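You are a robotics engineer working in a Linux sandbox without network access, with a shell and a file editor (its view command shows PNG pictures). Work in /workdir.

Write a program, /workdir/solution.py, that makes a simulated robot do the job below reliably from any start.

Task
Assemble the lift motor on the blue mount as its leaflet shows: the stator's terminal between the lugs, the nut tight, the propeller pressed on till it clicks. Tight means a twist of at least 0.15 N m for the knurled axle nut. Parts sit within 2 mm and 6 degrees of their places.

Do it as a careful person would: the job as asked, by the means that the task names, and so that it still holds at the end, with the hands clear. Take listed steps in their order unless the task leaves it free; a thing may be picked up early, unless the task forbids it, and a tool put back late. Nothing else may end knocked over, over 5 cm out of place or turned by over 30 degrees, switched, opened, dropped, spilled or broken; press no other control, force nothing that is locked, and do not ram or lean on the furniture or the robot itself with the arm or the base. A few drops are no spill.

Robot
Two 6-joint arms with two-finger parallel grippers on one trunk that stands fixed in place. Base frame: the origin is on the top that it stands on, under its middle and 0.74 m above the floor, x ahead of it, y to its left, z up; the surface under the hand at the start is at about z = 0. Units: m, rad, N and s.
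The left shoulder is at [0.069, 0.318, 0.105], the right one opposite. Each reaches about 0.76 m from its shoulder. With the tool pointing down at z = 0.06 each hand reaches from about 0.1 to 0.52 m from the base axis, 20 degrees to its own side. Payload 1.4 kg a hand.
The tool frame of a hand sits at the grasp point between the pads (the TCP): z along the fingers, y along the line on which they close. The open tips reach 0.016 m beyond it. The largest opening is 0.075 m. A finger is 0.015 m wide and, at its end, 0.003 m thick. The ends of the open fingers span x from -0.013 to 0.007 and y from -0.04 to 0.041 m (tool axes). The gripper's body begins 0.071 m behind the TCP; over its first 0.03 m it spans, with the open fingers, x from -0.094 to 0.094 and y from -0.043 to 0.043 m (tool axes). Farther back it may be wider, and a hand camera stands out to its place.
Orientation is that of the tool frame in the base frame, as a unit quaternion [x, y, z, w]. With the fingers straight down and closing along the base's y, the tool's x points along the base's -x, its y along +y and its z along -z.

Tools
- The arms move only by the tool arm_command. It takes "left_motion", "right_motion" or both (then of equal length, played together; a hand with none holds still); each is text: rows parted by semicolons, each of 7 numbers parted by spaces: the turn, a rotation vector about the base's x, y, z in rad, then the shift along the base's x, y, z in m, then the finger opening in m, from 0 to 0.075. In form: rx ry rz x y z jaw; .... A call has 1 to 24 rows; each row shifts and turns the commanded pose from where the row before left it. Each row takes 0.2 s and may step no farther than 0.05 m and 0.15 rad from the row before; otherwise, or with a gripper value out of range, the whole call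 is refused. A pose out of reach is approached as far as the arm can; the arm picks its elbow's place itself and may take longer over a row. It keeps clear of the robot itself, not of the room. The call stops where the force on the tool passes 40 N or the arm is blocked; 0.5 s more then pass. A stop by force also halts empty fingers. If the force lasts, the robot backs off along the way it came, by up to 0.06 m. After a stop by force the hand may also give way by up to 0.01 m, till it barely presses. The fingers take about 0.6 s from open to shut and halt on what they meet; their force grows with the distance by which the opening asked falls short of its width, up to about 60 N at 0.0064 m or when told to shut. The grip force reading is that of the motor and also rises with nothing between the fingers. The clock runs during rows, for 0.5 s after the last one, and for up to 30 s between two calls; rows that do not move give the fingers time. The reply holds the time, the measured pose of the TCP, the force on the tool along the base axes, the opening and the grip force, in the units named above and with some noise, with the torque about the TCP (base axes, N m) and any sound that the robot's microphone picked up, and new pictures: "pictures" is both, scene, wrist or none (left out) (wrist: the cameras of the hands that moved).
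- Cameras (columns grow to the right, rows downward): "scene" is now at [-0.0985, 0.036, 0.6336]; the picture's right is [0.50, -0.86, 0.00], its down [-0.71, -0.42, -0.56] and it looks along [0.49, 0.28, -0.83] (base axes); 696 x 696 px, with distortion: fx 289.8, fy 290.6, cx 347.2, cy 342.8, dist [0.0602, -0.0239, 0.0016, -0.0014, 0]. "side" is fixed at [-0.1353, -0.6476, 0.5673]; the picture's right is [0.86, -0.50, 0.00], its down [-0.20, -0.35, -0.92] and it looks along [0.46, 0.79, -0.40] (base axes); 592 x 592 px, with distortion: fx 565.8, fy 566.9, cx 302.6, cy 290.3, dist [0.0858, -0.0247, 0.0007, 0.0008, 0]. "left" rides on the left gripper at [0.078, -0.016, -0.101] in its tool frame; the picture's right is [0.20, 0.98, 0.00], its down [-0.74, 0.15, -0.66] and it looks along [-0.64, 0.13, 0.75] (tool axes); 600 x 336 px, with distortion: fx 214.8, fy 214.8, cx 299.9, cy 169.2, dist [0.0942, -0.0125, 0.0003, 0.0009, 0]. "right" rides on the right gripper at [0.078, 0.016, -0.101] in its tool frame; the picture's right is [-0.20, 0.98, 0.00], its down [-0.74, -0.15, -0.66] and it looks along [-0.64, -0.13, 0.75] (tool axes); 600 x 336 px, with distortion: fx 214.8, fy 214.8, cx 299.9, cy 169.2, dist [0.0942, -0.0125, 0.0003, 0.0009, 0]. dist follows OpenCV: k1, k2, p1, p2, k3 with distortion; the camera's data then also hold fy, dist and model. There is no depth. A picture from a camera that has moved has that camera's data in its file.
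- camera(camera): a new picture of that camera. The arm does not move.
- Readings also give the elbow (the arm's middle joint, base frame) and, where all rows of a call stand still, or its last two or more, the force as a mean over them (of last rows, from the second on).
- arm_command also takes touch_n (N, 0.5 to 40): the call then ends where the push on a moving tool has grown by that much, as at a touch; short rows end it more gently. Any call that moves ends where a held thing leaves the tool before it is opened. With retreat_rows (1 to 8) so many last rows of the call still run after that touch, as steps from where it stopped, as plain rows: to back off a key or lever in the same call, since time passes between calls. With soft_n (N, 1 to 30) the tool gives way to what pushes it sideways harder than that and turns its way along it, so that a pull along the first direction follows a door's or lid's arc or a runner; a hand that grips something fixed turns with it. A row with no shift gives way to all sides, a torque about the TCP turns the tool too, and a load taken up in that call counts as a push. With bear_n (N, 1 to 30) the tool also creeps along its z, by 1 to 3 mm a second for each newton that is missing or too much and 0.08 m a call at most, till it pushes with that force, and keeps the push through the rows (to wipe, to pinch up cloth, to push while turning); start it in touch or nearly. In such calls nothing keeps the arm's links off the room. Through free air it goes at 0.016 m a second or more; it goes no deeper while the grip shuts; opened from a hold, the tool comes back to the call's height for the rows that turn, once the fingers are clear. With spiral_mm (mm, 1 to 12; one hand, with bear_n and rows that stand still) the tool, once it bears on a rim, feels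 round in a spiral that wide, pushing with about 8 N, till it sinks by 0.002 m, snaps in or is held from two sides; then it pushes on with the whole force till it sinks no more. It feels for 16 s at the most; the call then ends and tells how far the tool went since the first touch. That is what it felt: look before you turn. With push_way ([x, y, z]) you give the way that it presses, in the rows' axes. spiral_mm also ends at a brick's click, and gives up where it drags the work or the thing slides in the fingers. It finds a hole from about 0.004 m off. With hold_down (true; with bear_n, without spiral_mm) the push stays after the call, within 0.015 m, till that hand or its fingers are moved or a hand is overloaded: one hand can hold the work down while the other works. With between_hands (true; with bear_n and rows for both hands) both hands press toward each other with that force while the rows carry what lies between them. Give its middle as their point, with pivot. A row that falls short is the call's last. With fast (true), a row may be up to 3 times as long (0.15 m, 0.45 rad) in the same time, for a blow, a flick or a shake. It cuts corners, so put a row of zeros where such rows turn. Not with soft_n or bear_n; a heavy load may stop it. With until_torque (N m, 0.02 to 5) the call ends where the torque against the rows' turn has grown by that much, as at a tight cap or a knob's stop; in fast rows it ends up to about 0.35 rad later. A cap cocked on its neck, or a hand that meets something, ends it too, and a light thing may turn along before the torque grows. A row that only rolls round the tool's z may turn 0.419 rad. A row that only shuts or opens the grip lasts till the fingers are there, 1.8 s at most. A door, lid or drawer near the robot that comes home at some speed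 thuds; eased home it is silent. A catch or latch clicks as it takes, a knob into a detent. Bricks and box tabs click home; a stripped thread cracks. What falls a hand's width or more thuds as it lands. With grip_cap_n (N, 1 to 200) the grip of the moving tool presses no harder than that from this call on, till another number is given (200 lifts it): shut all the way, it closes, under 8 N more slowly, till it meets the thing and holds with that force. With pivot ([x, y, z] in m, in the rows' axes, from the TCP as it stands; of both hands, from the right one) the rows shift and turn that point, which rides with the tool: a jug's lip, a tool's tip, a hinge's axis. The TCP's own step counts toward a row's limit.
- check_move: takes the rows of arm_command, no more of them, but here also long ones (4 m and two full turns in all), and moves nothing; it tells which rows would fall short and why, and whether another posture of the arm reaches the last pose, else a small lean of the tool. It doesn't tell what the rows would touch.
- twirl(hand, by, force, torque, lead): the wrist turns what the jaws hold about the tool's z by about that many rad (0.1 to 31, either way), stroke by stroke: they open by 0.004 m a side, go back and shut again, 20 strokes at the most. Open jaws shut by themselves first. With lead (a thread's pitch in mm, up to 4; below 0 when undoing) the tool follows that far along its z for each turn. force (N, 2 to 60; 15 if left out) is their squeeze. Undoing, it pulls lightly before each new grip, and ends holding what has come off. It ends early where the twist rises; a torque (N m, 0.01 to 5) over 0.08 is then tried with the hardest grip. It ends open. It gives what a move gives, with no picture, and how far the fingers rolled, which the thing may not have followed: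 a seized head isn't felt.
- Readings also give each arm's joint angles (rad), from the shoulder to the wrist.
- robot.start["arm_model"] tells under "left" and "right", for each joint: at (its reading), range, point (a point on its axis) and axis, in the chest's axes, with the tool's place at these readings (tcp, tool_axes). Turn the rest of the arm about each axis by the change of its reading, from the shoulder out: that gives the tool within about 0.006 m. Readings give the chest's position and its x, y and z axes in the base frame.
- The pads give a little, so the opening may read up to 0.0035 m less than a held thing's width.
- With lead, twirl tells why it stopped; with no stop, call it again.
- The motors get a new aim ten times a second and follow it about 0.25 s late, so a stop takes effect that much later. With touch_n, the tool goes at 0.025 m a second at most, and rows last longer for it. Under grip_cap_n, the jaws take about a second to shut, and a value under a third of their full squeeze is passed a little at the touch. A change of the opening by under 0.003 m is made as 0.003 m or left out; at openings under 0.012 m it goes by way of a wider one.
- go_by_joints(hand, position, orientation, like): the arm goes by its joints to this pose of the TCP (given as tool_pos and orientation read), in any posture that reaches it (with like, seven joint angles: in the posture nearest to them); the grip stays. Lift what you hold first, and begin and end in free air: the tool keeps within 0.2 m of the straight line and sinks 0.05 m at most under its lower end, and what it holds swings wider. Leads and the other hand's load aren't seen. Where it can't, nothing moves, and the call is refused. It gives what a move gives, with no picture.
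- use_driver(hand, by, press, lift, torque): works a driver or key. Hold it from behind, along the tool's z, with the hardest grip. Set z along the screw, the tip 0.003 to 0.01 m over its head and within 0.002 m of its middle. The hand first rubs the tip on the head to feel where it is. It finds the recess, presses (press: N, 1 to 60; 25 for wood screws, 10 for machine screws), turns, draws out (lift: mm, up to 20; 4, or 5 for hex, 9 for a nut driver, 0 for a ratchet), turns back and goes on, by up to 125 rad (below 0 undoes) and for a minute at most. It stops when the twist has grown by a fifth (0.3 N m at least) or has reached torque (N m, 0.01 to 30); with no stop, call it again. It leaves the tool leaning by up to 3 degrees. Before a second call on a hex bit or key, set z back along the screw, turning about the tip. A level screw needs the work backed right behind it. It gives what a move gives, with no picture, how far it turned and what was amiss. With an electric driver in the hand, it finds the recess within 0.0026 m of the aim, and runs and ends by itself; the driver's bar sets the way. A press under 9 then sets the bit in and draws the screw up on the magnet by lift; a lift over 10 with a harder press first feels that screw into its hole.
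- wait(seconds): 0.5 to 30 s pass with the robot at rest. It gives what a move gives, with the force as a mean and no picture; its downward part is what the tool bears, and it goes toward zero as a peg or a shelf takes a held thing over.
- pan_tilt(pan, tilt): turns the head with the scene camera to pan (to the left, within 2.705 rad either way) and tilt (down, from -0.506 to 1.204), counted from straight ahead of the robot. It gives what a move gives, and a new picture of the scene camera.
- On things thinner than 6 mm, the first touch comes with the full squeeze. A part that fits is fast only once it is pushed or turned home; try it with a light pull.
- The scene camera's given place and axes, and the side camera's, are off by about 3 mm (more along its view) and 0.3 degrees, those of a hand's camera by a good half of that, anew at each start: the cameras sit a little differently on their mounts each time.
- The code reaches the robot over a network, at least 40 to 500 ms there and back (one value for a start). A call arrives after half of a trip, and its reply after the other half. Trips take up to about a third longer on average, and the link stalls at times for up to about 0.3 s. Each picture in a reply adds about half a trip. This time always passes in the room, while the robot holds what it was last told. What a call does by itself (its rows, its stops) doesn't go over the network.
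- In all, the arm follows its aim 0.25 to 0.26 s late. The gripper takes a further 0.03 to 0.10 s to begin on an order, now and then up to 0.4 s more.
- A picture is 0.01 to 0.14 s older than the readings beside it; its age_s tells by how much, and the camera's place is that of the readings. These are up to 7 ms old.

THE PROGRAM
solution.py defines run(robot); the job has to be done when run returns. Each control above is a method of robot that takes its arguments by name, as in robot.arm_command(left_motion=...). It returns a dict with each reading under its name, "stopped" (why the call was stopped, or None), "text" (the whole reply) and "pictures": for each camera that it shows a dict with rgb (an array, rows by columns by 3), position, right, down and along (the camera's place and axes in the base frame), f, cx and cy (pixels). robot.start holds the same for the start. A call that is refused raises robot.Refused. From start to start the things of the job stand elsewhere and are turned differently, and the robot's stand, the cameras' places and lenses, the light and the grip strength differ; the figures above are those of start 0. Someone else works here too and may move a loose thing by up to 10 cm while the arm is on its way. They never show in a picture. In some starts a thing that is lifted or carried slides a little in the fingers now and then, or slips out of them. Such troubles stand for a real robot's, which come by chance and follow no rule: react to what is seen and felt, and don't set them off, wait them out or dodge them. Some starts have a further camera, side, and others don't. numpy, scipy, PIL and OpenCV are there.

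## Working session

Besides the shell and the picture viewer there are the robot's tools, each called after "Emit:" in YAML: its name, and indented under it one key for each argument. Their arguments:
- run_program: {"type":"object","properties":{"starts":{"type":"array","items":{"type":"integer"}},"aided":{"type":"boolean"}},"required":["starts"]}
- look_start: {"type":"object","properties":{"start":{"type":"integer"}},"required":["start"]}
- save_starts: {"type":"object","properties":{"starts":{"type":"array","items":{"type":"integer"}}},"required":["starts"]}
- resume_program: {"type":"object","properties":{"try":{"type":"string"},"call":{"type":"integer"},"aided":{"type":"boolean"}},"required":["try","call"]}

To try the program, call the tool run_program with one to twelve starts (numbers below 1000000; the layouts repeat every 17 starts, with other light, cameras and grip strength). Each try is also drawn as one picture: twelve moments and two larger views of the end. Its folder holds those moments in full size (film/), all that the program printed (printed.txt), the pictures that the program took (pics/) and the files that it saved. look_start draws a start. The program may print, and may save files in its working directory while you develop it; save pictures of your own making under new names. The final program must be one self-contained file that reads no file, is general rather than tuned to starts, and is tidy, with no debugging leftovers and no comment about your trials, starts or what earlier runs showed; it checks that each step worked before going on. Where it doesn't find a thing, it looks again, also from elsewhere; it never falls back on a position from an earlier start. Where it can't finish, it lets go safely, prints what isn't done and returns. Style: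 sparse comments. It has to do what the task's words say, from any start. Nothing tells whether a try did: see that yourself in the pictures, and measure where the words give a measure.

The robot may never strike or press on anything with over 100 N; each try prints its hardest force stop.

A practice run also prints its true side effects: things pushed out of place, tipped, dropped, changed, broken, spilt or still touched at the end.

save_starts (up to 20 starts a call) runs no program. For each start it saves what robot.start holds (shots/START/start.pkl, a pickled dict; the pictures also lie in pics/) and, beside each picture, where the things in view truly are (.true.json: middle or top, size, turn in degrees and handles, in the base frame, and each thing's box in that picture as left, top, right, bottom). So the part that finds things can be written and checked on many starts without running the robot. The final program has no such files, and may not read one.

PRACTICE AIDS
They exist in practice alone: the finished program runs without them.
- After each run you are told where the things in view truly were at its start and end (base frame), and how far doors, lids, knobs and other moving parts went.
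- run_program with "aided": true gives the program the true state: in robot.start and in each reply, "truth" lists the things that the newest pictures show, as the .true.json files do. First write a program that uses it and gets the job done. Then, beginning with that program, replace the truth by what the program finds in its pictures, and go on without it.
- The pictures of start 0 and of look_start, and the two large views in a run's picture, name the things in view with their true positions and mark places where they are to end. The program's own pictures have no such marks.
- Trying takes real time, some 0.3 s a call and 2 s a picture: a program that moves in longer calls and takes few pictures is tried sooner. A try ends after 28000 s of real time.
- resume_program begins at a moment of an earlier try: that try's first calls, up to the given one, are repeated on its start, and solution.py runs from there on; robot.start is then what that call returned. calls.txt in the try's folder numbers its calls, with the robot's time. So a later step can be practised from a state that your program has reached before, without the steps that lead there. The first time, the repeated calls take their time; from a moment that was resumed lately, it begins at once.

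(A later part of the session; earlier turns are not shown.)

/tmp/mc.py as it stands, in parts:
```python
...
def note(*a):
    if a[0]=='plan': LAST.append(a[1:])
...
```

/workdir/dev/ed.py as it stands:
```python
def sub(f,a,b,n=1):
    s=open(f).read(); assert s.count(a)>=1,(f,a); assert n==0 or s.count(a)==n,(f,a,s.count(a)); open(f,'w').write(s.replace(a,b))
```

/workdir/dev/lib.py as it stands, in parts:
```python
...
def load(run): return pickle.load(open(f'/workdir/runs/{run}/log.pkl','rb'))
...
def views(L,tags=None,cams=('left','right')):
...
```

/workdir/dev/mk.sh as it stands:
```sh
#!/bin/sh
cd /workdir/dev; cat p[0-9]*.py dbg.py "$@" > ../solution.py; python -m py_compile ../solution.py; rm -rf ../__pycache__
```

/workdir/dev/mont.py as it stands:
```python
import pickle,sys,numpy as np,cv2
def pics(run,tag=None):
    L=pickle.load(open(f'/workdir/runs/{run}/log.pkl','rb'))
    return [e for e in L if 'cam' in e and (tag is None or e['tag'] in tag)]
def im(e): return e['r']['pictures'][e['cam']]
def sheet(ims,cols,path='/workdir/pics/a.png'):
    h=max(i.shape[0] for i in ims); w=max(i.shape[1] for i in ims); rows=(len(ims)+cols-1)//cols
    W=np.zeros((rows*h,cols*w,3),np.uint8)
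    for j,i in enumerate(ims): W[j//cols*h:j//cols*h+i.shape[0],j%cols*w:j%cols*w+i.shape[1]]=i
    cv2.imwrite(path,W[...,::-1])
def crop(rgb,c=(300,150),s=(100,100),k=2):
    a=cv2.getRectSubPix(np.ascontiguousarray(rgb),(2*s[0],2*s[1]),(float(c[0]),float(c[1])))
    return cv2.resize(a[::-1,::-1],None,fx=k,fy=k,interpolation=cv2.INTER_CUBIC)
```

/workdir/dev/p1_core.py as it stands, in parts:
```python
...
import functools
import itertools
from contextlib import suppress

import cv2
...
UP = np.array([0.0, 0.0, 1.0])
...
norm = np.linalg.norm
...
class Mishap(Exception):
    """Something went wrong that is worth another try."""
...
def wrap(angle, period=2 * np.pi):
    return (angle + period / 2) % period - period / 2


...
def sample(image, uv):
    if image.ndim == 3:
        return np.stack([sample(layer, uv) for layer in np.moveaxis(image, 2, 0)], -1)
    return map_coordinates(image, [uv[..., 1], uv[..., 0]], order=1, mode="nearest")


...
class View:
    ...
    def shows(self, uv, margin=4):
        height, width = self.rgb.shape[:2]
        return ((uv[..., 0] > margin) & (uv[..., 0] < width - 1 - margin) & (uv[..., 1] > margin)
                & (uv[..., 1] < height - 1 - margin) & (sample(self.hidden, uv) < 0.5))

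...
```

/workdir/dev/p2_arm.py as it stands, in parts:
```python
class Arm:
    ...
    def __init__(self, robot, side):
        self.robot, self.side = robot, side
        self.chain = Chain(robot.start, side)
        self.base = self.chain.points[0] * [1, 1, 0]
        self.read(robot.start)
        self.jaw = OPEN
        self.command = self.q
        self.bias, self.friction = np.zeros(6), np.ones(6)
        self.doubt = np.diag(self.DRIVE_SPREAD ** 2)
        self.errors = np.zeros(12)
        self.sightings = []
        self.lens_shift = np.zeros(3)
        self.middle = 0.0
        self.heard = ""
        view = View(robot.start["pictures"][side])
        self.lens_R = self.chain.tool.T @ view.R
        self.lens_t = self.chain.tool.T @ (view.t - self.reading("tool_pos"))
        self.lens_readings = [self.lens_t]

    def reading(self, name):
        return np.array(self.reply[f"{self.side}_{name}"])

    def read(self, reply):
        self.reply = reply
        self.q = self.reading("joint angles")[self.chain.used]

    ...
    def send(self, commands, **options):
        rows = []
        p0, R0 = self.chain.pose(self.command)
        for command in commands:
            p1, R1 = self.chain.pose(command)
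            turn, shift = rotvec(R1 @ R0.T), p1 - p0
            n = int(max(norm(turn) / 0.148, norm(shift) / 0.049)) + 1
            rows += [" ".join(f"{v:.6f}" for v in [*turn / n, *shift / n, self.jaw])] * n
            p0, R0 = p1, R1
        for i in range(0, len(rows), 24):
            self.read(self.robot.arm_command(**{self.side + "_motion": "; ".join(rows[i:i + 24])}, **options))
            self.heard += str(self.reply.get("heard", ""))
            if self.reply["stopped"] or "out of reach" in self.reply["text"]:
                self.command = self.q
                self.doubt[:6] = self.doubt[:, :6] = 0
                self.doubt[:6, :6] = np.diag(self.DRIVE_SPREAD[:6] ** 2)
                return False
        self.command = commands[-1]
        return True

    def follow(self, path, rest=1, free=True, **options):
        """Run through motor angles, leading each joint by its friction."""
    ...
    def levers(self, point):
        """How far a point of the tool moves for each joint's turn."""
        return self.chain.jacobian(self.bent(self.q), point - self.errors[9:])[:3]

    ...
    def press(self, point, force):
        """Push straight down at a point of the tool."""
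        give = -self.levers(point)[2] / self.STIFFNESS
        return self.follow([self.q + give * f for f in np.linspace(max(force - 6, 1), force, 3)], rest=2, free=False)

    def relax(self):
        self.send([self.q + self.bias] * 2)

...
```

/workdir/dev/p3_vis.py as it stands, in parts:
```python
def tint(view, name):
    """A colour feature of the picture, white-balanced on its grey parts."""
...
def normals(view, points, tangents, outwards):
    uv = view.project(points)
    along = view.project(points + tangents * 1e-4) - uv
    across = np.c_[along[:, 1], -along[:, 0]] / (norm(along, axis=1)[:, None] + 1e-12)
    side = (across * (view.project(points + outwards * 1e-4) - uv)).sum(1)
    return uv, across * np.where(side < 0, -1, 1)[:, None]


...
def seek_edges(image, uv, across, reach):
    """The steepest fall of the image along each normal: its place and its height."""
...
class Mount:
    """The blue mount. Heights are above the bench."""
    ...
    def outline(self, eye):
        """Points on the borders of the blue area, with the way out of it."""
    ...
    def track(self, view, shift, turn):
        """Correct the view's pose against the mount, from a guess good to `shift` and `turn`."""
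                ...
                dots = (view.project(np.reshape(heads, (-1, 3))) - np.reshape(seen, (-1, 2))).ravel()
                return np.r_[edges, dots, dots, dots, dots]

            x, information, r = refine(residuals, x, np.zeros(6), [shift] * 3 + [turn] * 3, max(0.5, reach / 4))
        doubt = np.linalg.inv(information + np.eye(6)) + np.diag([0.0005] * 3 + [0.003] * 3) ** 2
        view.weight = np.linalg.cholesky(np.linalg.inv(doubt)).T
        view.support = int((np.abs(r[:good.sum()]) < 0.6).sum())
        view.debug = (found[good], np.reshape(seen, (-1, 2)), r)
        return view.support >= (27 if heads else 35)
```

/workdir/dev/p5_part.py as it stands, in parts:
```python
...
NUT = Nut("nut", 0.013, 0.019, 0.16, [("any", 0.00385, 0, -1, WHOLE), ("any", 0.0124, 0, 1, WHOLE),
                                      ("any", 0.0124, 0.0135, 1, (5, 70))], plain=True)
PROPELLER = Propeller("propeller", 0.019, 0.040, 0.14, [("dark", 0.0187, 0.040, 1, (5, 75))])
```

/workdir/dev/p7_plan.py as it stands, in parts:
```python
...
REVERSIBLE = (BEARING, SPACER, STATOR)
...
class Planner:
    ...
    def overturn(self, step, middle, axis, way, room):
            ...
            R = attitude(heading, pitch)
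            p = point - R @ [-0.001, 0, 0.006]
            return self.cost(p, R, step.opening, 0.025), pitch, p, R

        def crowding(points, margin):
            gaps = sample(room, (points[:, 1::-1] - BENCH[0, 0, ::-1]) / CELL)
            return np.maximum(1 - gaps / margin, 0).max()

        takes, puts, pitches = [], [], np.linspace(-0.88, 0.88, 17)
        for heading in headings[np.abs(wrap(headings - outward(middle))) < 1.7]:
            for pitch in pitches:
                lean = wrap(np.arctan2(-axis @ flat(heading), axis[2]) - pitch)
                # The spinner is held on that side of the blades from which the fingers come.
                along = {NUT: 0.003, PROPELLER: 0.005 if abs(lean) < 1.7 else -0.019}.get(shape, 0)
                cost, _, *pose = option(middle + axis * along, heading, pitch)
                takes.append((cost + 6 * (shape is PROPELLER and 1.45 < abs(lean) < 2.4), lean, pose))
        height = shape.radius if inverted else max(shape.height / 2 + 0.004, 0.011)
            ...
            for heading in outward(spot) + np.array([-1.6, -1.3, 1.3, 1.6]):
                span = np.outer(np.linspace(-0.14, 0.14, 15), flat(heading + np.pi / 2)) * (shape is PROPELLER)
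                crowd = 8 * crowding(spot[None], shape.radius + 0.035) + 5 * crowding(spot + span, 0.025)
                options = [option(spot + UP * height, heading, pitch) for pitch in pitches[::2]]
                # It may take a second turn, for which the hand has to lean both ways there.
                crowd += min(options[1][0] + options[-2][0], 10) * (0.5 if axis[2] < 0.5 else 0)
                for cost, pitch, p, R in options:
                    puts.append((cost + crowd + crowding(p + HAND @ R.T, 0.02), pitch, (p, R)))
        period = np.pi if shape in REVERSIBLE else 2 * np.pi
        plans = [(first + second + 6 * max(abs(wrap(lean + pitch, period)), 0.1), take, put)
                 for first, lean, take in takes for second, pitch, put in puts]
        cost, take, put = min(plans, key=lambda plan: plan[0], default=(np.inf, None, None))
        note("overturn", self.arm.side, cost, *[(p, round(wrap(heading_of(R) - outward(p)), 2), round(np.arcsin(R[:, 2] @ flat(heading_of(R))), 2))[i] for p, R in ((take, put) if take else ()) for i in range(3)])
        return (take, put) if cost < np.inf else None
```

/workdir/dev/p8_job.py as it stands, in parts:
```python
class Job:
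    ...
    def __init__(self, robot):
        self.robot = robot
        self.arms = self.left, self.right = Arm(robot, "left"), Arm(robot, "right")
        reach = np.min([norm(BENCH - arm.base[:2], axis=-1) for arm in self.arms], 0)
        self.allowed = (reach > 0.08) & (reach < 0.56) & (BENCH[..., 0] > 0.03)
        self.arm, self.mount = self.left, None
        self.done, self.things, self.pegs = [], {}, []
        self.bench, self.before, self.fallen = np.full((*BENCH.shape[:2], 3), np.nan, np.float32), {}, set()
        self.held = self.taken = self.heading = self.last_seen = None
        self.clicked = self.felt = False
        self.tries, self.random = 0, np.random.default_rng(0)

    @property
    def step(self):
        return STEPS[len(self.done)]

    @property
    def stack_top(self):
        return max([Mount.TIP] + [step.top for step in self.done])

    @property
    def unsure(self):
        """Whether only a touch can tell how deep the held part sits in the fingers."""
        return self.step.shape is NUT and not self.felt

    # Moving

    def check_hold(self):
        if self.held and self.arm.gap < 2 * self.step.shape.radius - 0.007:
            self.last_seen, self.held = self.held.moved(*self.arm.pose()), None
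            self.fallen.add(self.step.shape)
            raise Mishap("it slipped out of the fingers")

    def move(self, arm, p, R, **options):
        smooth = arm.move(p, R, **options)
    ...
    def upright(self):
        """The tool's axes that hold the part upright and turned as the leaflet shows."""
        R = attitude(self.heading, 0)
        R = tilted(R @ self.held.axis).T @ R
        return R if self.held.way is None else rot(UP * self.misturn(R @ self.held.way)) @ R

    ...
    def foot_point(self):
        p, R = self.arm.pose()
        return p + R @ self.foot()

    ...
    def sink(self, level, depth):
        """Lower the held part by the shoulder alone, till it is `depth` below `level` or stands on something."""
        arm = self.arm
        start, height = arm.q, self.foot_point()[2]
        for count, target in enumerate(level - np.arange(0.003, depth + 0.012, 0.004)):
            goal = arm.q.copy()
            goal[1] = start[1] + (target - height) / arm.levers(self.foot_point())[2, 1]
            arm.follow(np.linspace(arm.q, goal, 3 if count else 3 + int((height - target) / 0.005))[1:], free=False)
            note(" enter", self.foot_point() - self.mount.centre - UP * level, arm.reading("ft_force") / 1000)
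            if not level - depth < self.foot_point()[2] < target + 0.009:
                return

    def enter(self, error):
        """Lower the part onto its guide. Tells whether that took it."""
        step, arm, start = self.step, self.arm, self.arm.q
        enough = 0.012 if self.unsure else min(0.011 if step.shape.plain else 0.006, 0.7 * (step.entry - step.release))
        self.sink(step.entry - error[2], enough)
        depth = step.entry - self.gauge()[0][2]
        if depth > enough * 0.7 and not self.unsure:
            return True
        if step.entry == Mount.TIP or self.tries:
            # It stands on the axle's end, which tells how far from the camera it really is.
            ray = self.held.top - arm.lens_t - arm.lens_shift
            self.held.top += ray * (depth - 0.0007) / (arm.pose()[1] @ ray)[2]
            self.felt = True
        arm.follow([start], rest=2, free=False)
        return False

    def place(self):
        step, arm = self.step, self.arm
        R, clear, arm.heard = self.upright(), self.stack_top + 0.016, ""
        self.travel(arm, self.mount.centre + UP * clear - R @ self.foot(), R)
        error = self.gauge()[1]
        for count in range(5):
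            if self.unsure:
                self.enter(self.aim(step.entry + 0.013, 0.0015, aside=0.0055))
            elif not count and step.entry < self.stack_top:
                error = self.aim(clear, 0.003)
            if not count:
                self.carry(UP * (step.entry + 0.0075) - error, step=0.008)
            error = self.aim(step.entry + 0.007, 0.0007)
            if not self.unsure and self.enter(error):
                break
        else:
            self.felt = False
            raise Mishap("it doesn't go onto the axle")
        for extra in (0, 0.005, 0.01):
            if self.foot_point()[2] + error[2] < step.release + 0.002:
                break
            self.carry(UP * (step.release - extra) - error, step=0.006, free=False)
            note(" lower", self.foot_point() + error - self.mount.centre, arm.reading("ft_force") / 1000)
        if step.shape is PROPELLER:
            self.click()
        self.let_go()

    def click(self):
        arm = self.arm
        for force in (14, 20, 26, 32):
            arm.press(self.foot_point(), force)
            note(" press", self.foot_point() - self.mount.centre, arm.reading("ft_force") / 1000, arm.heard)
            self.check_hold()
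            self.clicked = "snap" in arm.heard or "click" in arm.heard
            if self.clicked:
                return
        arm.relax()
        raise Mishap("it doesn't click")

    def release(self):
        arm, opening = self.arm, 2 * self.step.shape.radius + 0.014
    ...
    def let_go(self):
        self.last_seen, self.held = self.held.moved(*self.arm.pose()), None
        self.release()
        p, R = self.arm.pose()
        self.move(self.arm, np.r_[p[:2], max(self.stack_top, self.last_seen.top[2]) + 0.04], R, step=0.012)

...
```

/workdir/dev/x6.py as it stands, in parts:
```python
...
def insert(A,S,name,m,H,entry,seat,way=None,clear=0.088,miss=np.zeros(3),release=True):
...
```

View /workdir/pics/a.png

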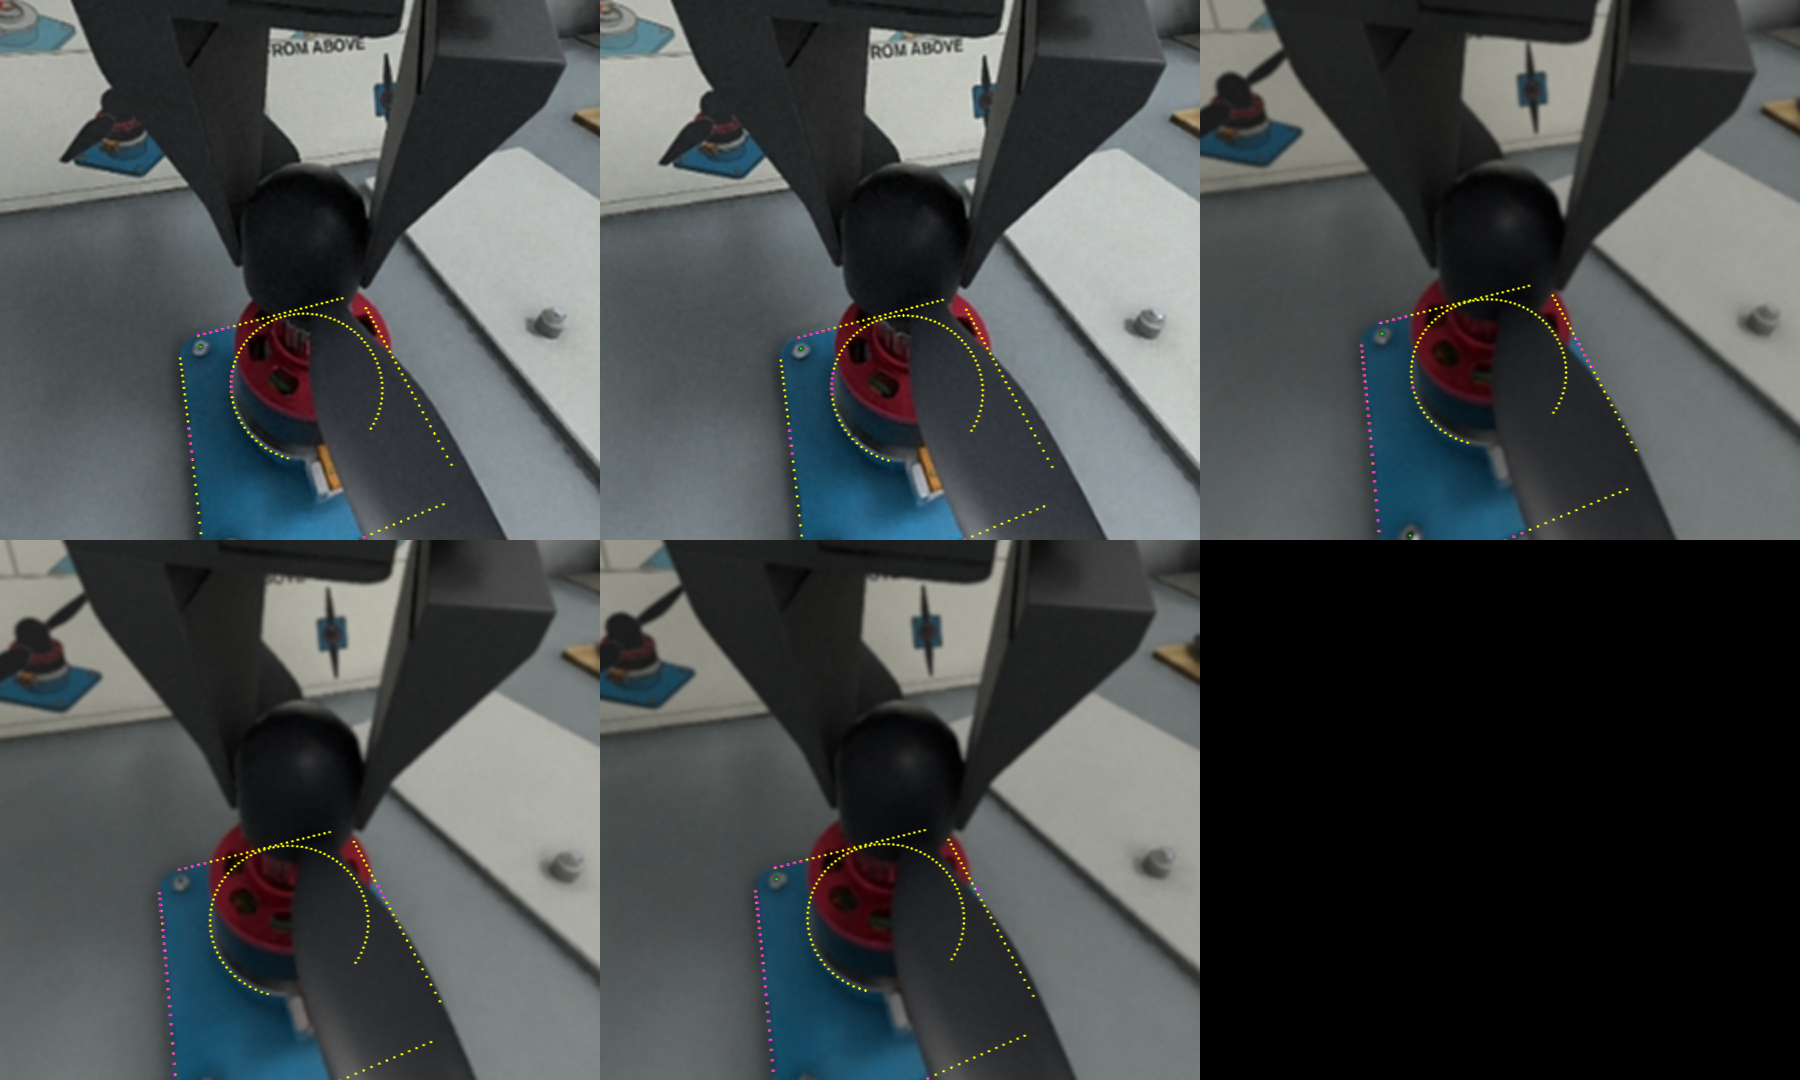

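```bash
cd /workdir && cat > /tmp/m12.py <<'E'
import sys; sys.path.insert(0,'/workdir/dev')
from lib import *
np.set_printoptions(precision=2)
for run,idx in (('038_start139',(426,)),('038_start144',(411,))):
    L=load(run); arms,V=views(L,tags=['propeller'])
    for v in V:
        if v.i in idx:
            M=Mount(*v.e['mount']); ok=M.track(v,0.004,0.015)
            points,outwards=M.outline(v.t)
            blue, light = tint(v, "blue"), tint(v, "light")
            uv, across = normals(v, points, np.cross(UP, outwards), outwards)
            found, fall = seek_edges(blue, uv, across, 1.5)
            beyond = found + 3 * across
            for s in range(4):
                k=slice(27*s,27*s+27,2)
                print(run,s,'\n fall',fall[k],'\n light',sample(light,beyond)[k],'\n blue',sample(blue,beyond)[k])
E
python /tmp/m12.py
```

```text
038_start139 0 
 fall [ 0.01  0.02  0.01  0.    0.    0.01  0.   -0.03  0.    0.01  0.15  0.36  0.37  0.29] 
 light [0.21 0.09 0.14 0.1  0.1  0.14 0.16 0.2  0.28 0.38 0.83 0.76 0.68 0.63] 
 blue [ 0.03  0.05  0.04  0.03  0.05  0.03  0.03  0.   -0.37 -0.47  0.05  0.05  0.03  0.03]
038_start139 1 
 fall [0.29 0.26 0.26 0.3  0.3  0.29 0.3  0.29 0.29 0.32 0.34 0.34 0.34 0.32] 
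 light [0.49 0.45 0.44 0.45 0.46 0.47 0.51 0.54 0.46 0.46 0.47 0.48 0.45 0.46] 
 blue [0.03 0.04 0.05 0.04 0.04 0.04 0.04 0.05 0.05 0.05 0.05 0.04 0.04 0.03]
038_start139 2 
 fall [0.   0.   0.   0.   0.01 0.   0.52 0.52 0.   0.01 0.   0.02 0.   0.01] 
 light [1.4  0.84 0.41 0.42 0.45 0.41 0.65 0.96 1.02 0.83 0.61 0.53 0.5  0.49] 
 blue [0.12 0.84 0.39 0.4  0.42 0.43 0.21 0.09 0.02 0.01 0.04 0.05 0.04 0.04]
038_start139 3 
 fall [0.   0.   0.01 0.   0.   0.02 0.   0.01 0.   0.   0.   0.44 0.34 0.  ] 
 light [0.45 0.44 0.46 0.45 0.45 0.45 0.61 0.68 1.01 0.75 0.66 0.68 0.69 0.66] 
 blue [ 0.06  0.06  0.06  0.05  0.05  0.03  0.04  0.03  0.05 -0.51 -0.85 -0.87 -0.83 -0.82]
038_start144 0 
 fall [ 0.    0.    0.   -0.    0.    0.    0.    0.    0.12  0.18  0.    0.22  0.29  0.23] 
 light [0.14 0.09 0.08 0.13 0.15 0.15 0.19 0.32 0.33 0.39 0.47 0.64 0.61 0.62] 
 blue [ 0.05  0.04  0.04  0.05  0.04  0.05  0.04 -0.29 -0.47 -0.52 -0.53  0.06  0.06  0.06]
038_start144 1 
 fall [0.28 0.3  0.29 0.32 0.34 0.34 0.32 0.32 0.34 0.34 0.35 0.35 0.37 0.36] 
 light [0.59 0.58 0.56 0.57 0.6  0.62 0.64 0.62 0.61 0.61 0.6  0.62 0.63 0.65] 
 blue [0.08 0.07 0.08 0.09 0.08 0.08 0.08 0.09 0.08 0.09 0.09 0.1  0.09 0.08]
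038_start144 2 
 fall [0.   0.   0.   0.   0.   0.   0.38 0.   0.   0.   0.   0.01 0.01 0.  ] 
 light [0.98 0.72 0.79 0.51 0.54 0.49 0.39 0.7  0.83 0.6  0.5  0.45 0.41 0.4 ] 
 blue [0.13 0.81 0.86 0.67 0.69 0.71 0.22 0.03 0.04 0.04 0.05 0.05 0.06 0.05]
038_start144 3 
 fall [ 0.    0.01 -0.    0.    0.    0.    0.    0.1   0.3   0.    0.    0.    0.    0.  ] 
 light [0.78 0.86 0.87 0.59 0.66 0.89 0.95 0.98 0.95 0.99 0.89 0.7  0.65 0.69] 
 blue [ 0.07  0.08  0.08  0.06  0.06  0.08  0.08  0.08  0.09  0.09 -0.19 -0.51 -0.55 -0.43]
```

```bash
cd /workdir/dev && cp p3_vis.py /tmp/p3_old.py && python - <<'E'
from ed import sub
sub('p3_vis.py','''            beyond = found + 3 * across
            good = (view.shows(uv) & (fall > 0.16) & (sample(light, beyond) > 0.5)
                    & (np.abs(sample(blue, beyond)) < 0.2))
''','''            # Where something dark or coloured lies beyond, the edge is that thing's.
            beyond, pale = found + 3 * across, np.clip(1.25 * sample(light, found - 3 * across), 0.35, 0.5)
            good = (view.shows(uv) & (fall > 0.16) & (sample(light, beyond) > pale)
                    & (np.abs(sample(blue, beyond)) < 0.2))
''')
sub('p3_vis.py','view.support >= (27 if heads else 35)','view.support >= 27')
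E
cat > /tmp/m13.py <<'E'
import sys,glob,copy; sys.path.insert(0,'/workdir/dev')
from lib import *
import lib
ns=dict(vars(lib)); exec(open('/tmp/p3_old.py').read(),ns); Old=ns['Mount']
import collections; D=collections.defaultdict(list)
for d in sorted(glob.glob('/workdir/runs/038*/log.pkl'))[3:]:
    run=d.split('/')[-2]; L=load(run); arms,V=views(L)
    for v in V:
        if 'sight' not in v.tag or v.i%3 and 'prop' not in v.tag: continue
        t,R=v.t.copy(),v.R.copy(); out=[]
        for C in (Old,Mount):
            v.t,v.R=t.copy(),R.copy(); M=C(*v.e['mount']); ok=M.track(v,0.004,0.015); out.append((v.support,v.R.T@(M.tip-v.t)))
        D[v.tag.split(':')[0]].append((out[0][0],out[1][0],1000*norm(out[0][1]-out[1][1])))
for k,a in D.items():
    a=np.array(a); print(k,len(a),'old',np.percentile(a[:,0],[0,10,50]),'new',np.percentile(a[:,1],[0,10,50]),'diff',np.percentile(a[:,2],[50,90,100]))
E
cd ..; time python /tmp/m13.py
```

```text
bearing 32 old [102.  109.4 128. ] new [102.  109.4 128. ] diff [0. 0. 0.]
spacer 21 old [111. 121. 140.] new [111. 121. 140.] diff [0. 0. 0.]
stator 20 old [ 91.   97.8 108. ] new [ 91.   97.8 108. ] diff [0. 0. 0.]
bell 21 old [41. 65. 94.] new [41. 65. 94.] diff [0.    0.    0.124]
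nut 74 old [56.  74.6 93. ] new [56.  74.6 93. ] diff [0. 0. 0.]
propeller 49 old [16.  31.8 63. ] new [17. 32. 63.] diff [0.    0.066 0.218]
real	0m22.616s
user	0m21.608s
sys	0m0.828s
```

```bash
cd /workdir && sed -i "s/'\\\\n blue',sample(blue,beyond)\[k\]/'\\\\n inside',sample(light,found-3*across)[k]/" /tmp/m12.py && python /tmp/m12.py | grep -A3 -E " [13] $"
```

```text
038_start139 1 
 fall [0.29 0.26 0.26 0.3  0.3  0.29 0.3  0.29 0.29 0.32 0.34 0.34 0.34 0.32] 
 light [0.49 0.45 0.44 0.45 0.46 0.47 0.51 0.54 0.46 0.46 0.47 0.48 0.45 0.46] 
 inside [0.51 0.55 0.57 0.52 0.51 0.54 0.55 0.57 0.57 0.56 0.6  0.6  0.53 0.51]
--
038_start139 3 
 fall [0.   0.   0.01 0.   0.   0.02 0.   0.01 0.   0.   0.   0.44 0.34 0.  ] 
 light [0.45 0.44 0.46 0.45 0.45 0.45 0.61 0.68 1.01 0.75 0.66 0.68 0.69 0.66] 
 inside [0.44 0.45 0.44 0.45 0.44 0.43 0.43 0.44 0.45 0.45 0.5  0.21 0.09 0.66]
--
038_start144 1 
 fall [0.28 0.3  0.29 0.32 0.34 0.34 0.32 0.32 0.34 0.34 0.35 0.35 0.37 0.36] 
 light [0.59 0.58 0.56 0.57 0.6  0.62 0.64 0.62 0.61 0.61 0.6  0.62 0.63 0.65] 
 inside [0.59 0.63 0.63 0.62 0.64 0.64 0.64 0.67 0.66 0.63 0.63 0.63 0.62 0.63]
--
038_start144 3 
 fall [ 0.    0.01 -0.    0.    0.    0.    0.    0.1   0.3   0.    0.    0.    0.    0.  ] 
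 light [0.78 0.86 0.87 0.59 0.66 0.89 0.95 0.98 0.95 0.99 0.89 0.7  0.65 0.69] 
 inside [0.37 0.38 0.37 0.37 0.37 0.37 0.38 0.53 0.62 0.84 0.55 0.34 0.53 0.49]
```

```bash
cd /workdir/dev && python - <<'E'
from ed import sub
sub('p3_vis.py','''            # Where something dark or coloured lies beyond, the edge is that thing's.
            beyond, pale = found + 3 * across, np.clip(1.25 * sample(light, found - 3 * across), 0.35, 0.5)
            good = (view.shows(uv) & (fall > 0.16) & (sample(light, beyond) > pale)
''','''            beyond = found + 3 * across
            good = (view.shows(uv) & (fall > 0.16) & (sample(light, beyond) > (0.5 if reach > 3 else 0.38))
''')
E
cd ..; time python /tmp/m13.py
```

```text
bearing 32 old [102.  109.4 128. ] new [102.  110.3 129. ] diff [0.    0.017 0.029]
spacer 21 old [111. 121. 140.] new [111. 121. 140.] diff [0.    0.017 0.059]
stator 20 old [ 91.   97.8 108. ] new [ 91.  101.4 110. ] diff [0.002 0.032 0.109]
bell 21 old [41. 65. 94.] new [70. 87. 96.] diff [0.016 0.089 0.222]
nut 74 old [56.  74.6 93. ] new [75.  83.9 94. ] diff [0.    0.154 0.486]
propeller 49 old [16.  31.8 63. ] new [35.  39.6 66. ] diff [0.073 0.221 0.43 ]
real	0m22.549s
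user	0m21.962s
sys	0m0.478s
```

```bash
cd /workdir/dev && python - <<'E'
from ed import sub
f='p8_job.py'
sub(f,'''        """Lower the held part by the shoulder alone, till it is `depth` below `level` or stands on something."""
        arm = self.arm
        start, height = arm.q, self.foot_point()[2]
        for count, target in enumerate(level - np.arange(0.003, depth + 0.012, 0.004)):
            goal = arm.q.copy()
            goal[1] = start[1] + (target - height) / arm.levers(self.foot_point())[2, 1]
            arm.follow(np.linspace(arm.q, goal, 3 if count else 3 + int((height - target) / 0.005))[1:], free=False)
            note(" enter", self.foot_point() - self.mount.centre - UP * level, arm.reading("ft_force") / 1000)
            if not level - depth < self.foot_point()[2] < target + 0.009:
                return
''','''        """Lower the held part by the shoulder alone to `depth` below `level`. Tells whether it stands on something."""
        arm = self.arm
        start, heights = arm.q, [self.foot_point()[2]]
        for target in level - np.arange(0.003, depth + 0.012, 0.004):
            goal, lever = arm.q.copy(), arm.levers(self.foot_point())[2, 1]
            drop = max(heights[0] - target + lever * (goal[1] - start[1]), 0.001)
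            goal[1] -= drop / lever
            arm.follow(np.linspace(arm.q, goal, 3 if heights[1:] else 3 + int(drop / 0.005))[1:], free=False)
            note(" enter", self.foot_point() - self.mount.centre - UP * level, arm.reading("ft_force") / 1000)
            heights.append(self.foot_point()[2])
            if not level - depth < heights[-1] < target + 0.009:
                break
        return abs(heights[-1] - heights[-2]) < 0.002
''')
sub(f,'''        self.sink(step.entry - error[2], enough)
''','''        stands = self.sink(step.entry - error[2], enough)
''')
sub(f,'''        if step.entry == Mount.TIP or self.tries:
''','''        if stands and (step.entry == Mount.TIP or self.tries):
''')
sub(f,'''    def click(self):
        arm = self.arm
        for force in (14, 20, 26, 32):
            arm.press(self.foot_point(), force)
            note(" press", self.foot_point() - self.mount.centre, arm.reading("ft_force") / 1000, arm.heard)
            self.check_hold()
            self.clicked = "snap" in arm.heard or "click" in arm.heard
            if self.clicked:
                return
        arm.relax()
        raise Mishap("it doesn't click")
''','''    def click(self):
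        arm = self.arm
        for force in (14, 20, 26, 32, 32):
            arm.press(self.foot_point(), force)
            note(" press", self.foot_point() - self.mount.centre, arm.reading("ft_force") / 1000, arm.heard)
            if force > 20 and not self.clicked:
                # The catch may take only as the push eases.
                arm.relax()
            self.check_hold()
            if self.clicked:
                return
        raise Mishap("it doesn't click")
''')
sub(f,'''        self.clicked = self.felt = False
''','''        self.felt = False
''')
sub(f,'''    # Moving
''','''    @property
    def clicked(self):
        return self.step.shape is PROPELLER and any(arm.sounds & {"snap", "click"} for arm in self.arms)

    # Moving
''')
sub(f,'''        R, clear, arm.heard = self.upright(), self.stack_top + 0.016, ""
''','''        R, clear = self.upright(), self.stack_top + 0.016
''')
sub(f,'''arm.reading("ft_force") / 1000, arm.heard)''','''arm.reading("ft_force") / 1000, arm.sounds)''')
sub(f,'''            self.last_seen = None
            self.before''','''            self.last_seen, self.left.sounds, self.right.sounds = None, set(), set()
            self.before''')
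sub('p2_arm.py','''        self.heard = ""
''','''        self.sounds = set()
''')
sub('p2_arm.py','''            self.heard += str(self.reply.get("heard", ""))
''','''            self.sounds.update(re.findall("[a-z]+", str(self.reply.get("heard"))))
''')
sub('p1_core.py','import itertools\n','import itertools\nimport re\n')
sub('p7_plan.py','''        period = np.pi if shape in REVERSIBLE else 2 * np.pi
        plans = [(first + second + 6 * max(abs(wrap(lean + pitch, period)), 0.1), take, put)
''','''        plans = [(first + second + leaning(lean + pitch), take, put)
''')
sub('p7_plan.py','''        takes, puts, pitches = [], [], np''','''        def leaning(angle):
            """Let go at a middling lean, the top-heavy nut tumbles right over."""
            angle = abs(wrap(angle, np.pi if shape in REVERSIBLE else 2 * np.pi))
            return 6 * max(angle, 0.1) + 4 * (shape is NUT and 0.35 < angle < 0.8)

        takes, puts, pitches = [], [], np''')
E
grep -h "heard" ../runs/*/notes.txt | sed 's/.*heard/heard/' | sort | uniq -c; grep -n "clicked\|heard" p*.py; sed -n '/def fit(self)/,/def assemble/p' p8_job.py
```

```text
     75 heard: snap']
     15 heard: thud']
p2_arm.py:128:            self.sounds.update(re.findall("[a-z]+", str(self.reply.get("heard"))))
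p8_job.py:32:    def clicked(self):
p8_job.py:527:            if force > 20 and not self.clicked:
p8_job.py:531:            if self.clicked:
p8_job.py:689:                if found and (self.clicked if step.shape is PROPELLER else found.top[2] < step.top + 0.003):
p8_job.py:693:                if self.clicked:
    def fit(self):
        """Work on the present step, from wherever it was left, until the part is seen in its place."""
        step = self.step
        if self.held and self.tries % 3 == 2:
            self.put_back()
        for _ in range(3):
            if not self.held:
                found = self.examine()
                if found and step.shape is NUT and found.top[2] < step.release + NUT.height + 0.002:
                    return self.tighten(found)
                if found and (self.clicked if step.shape is PROPELLER else found.top[2] < step.top + 0.003):
                    if found.way is None or abs(self.misturn(found.way)) < 0.08:
                        return
                self.take(found or self.find())
                if self.clicked:
                    self.carry(self.foot_point() - self.mount.centre, free=False)
                    self.let_go()
                    continue
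                self.lift()
            self.place()
        raise Mishap("it doesn't sit in its place")

    def recover(self):
        self.arm.relax()
        with suppress(Mishap):
            self.check_hold()
        if not self.held and self.arm.gap < self.step.opening - 0.004:
            self.arm.grip(self.step.opening)
        self.rise(self.arm)

    def assemble(self):
```

```bash
cd /workdir/dev && python - <<'E'
from ed import sub
f='p8_job.py'
sub(f,"# The catch may take only as the push eases.","# The click can also come as the push eases.")
sub(f,'''            self.check_hold()
        if not self.held and self.arm.gap''','''            self.check_hold()
        if self.held and self.clicked:
            self.let_go()
        if not self.held and self.arm.gap''')
E
./mk.sh
```

```text
(no output)
```

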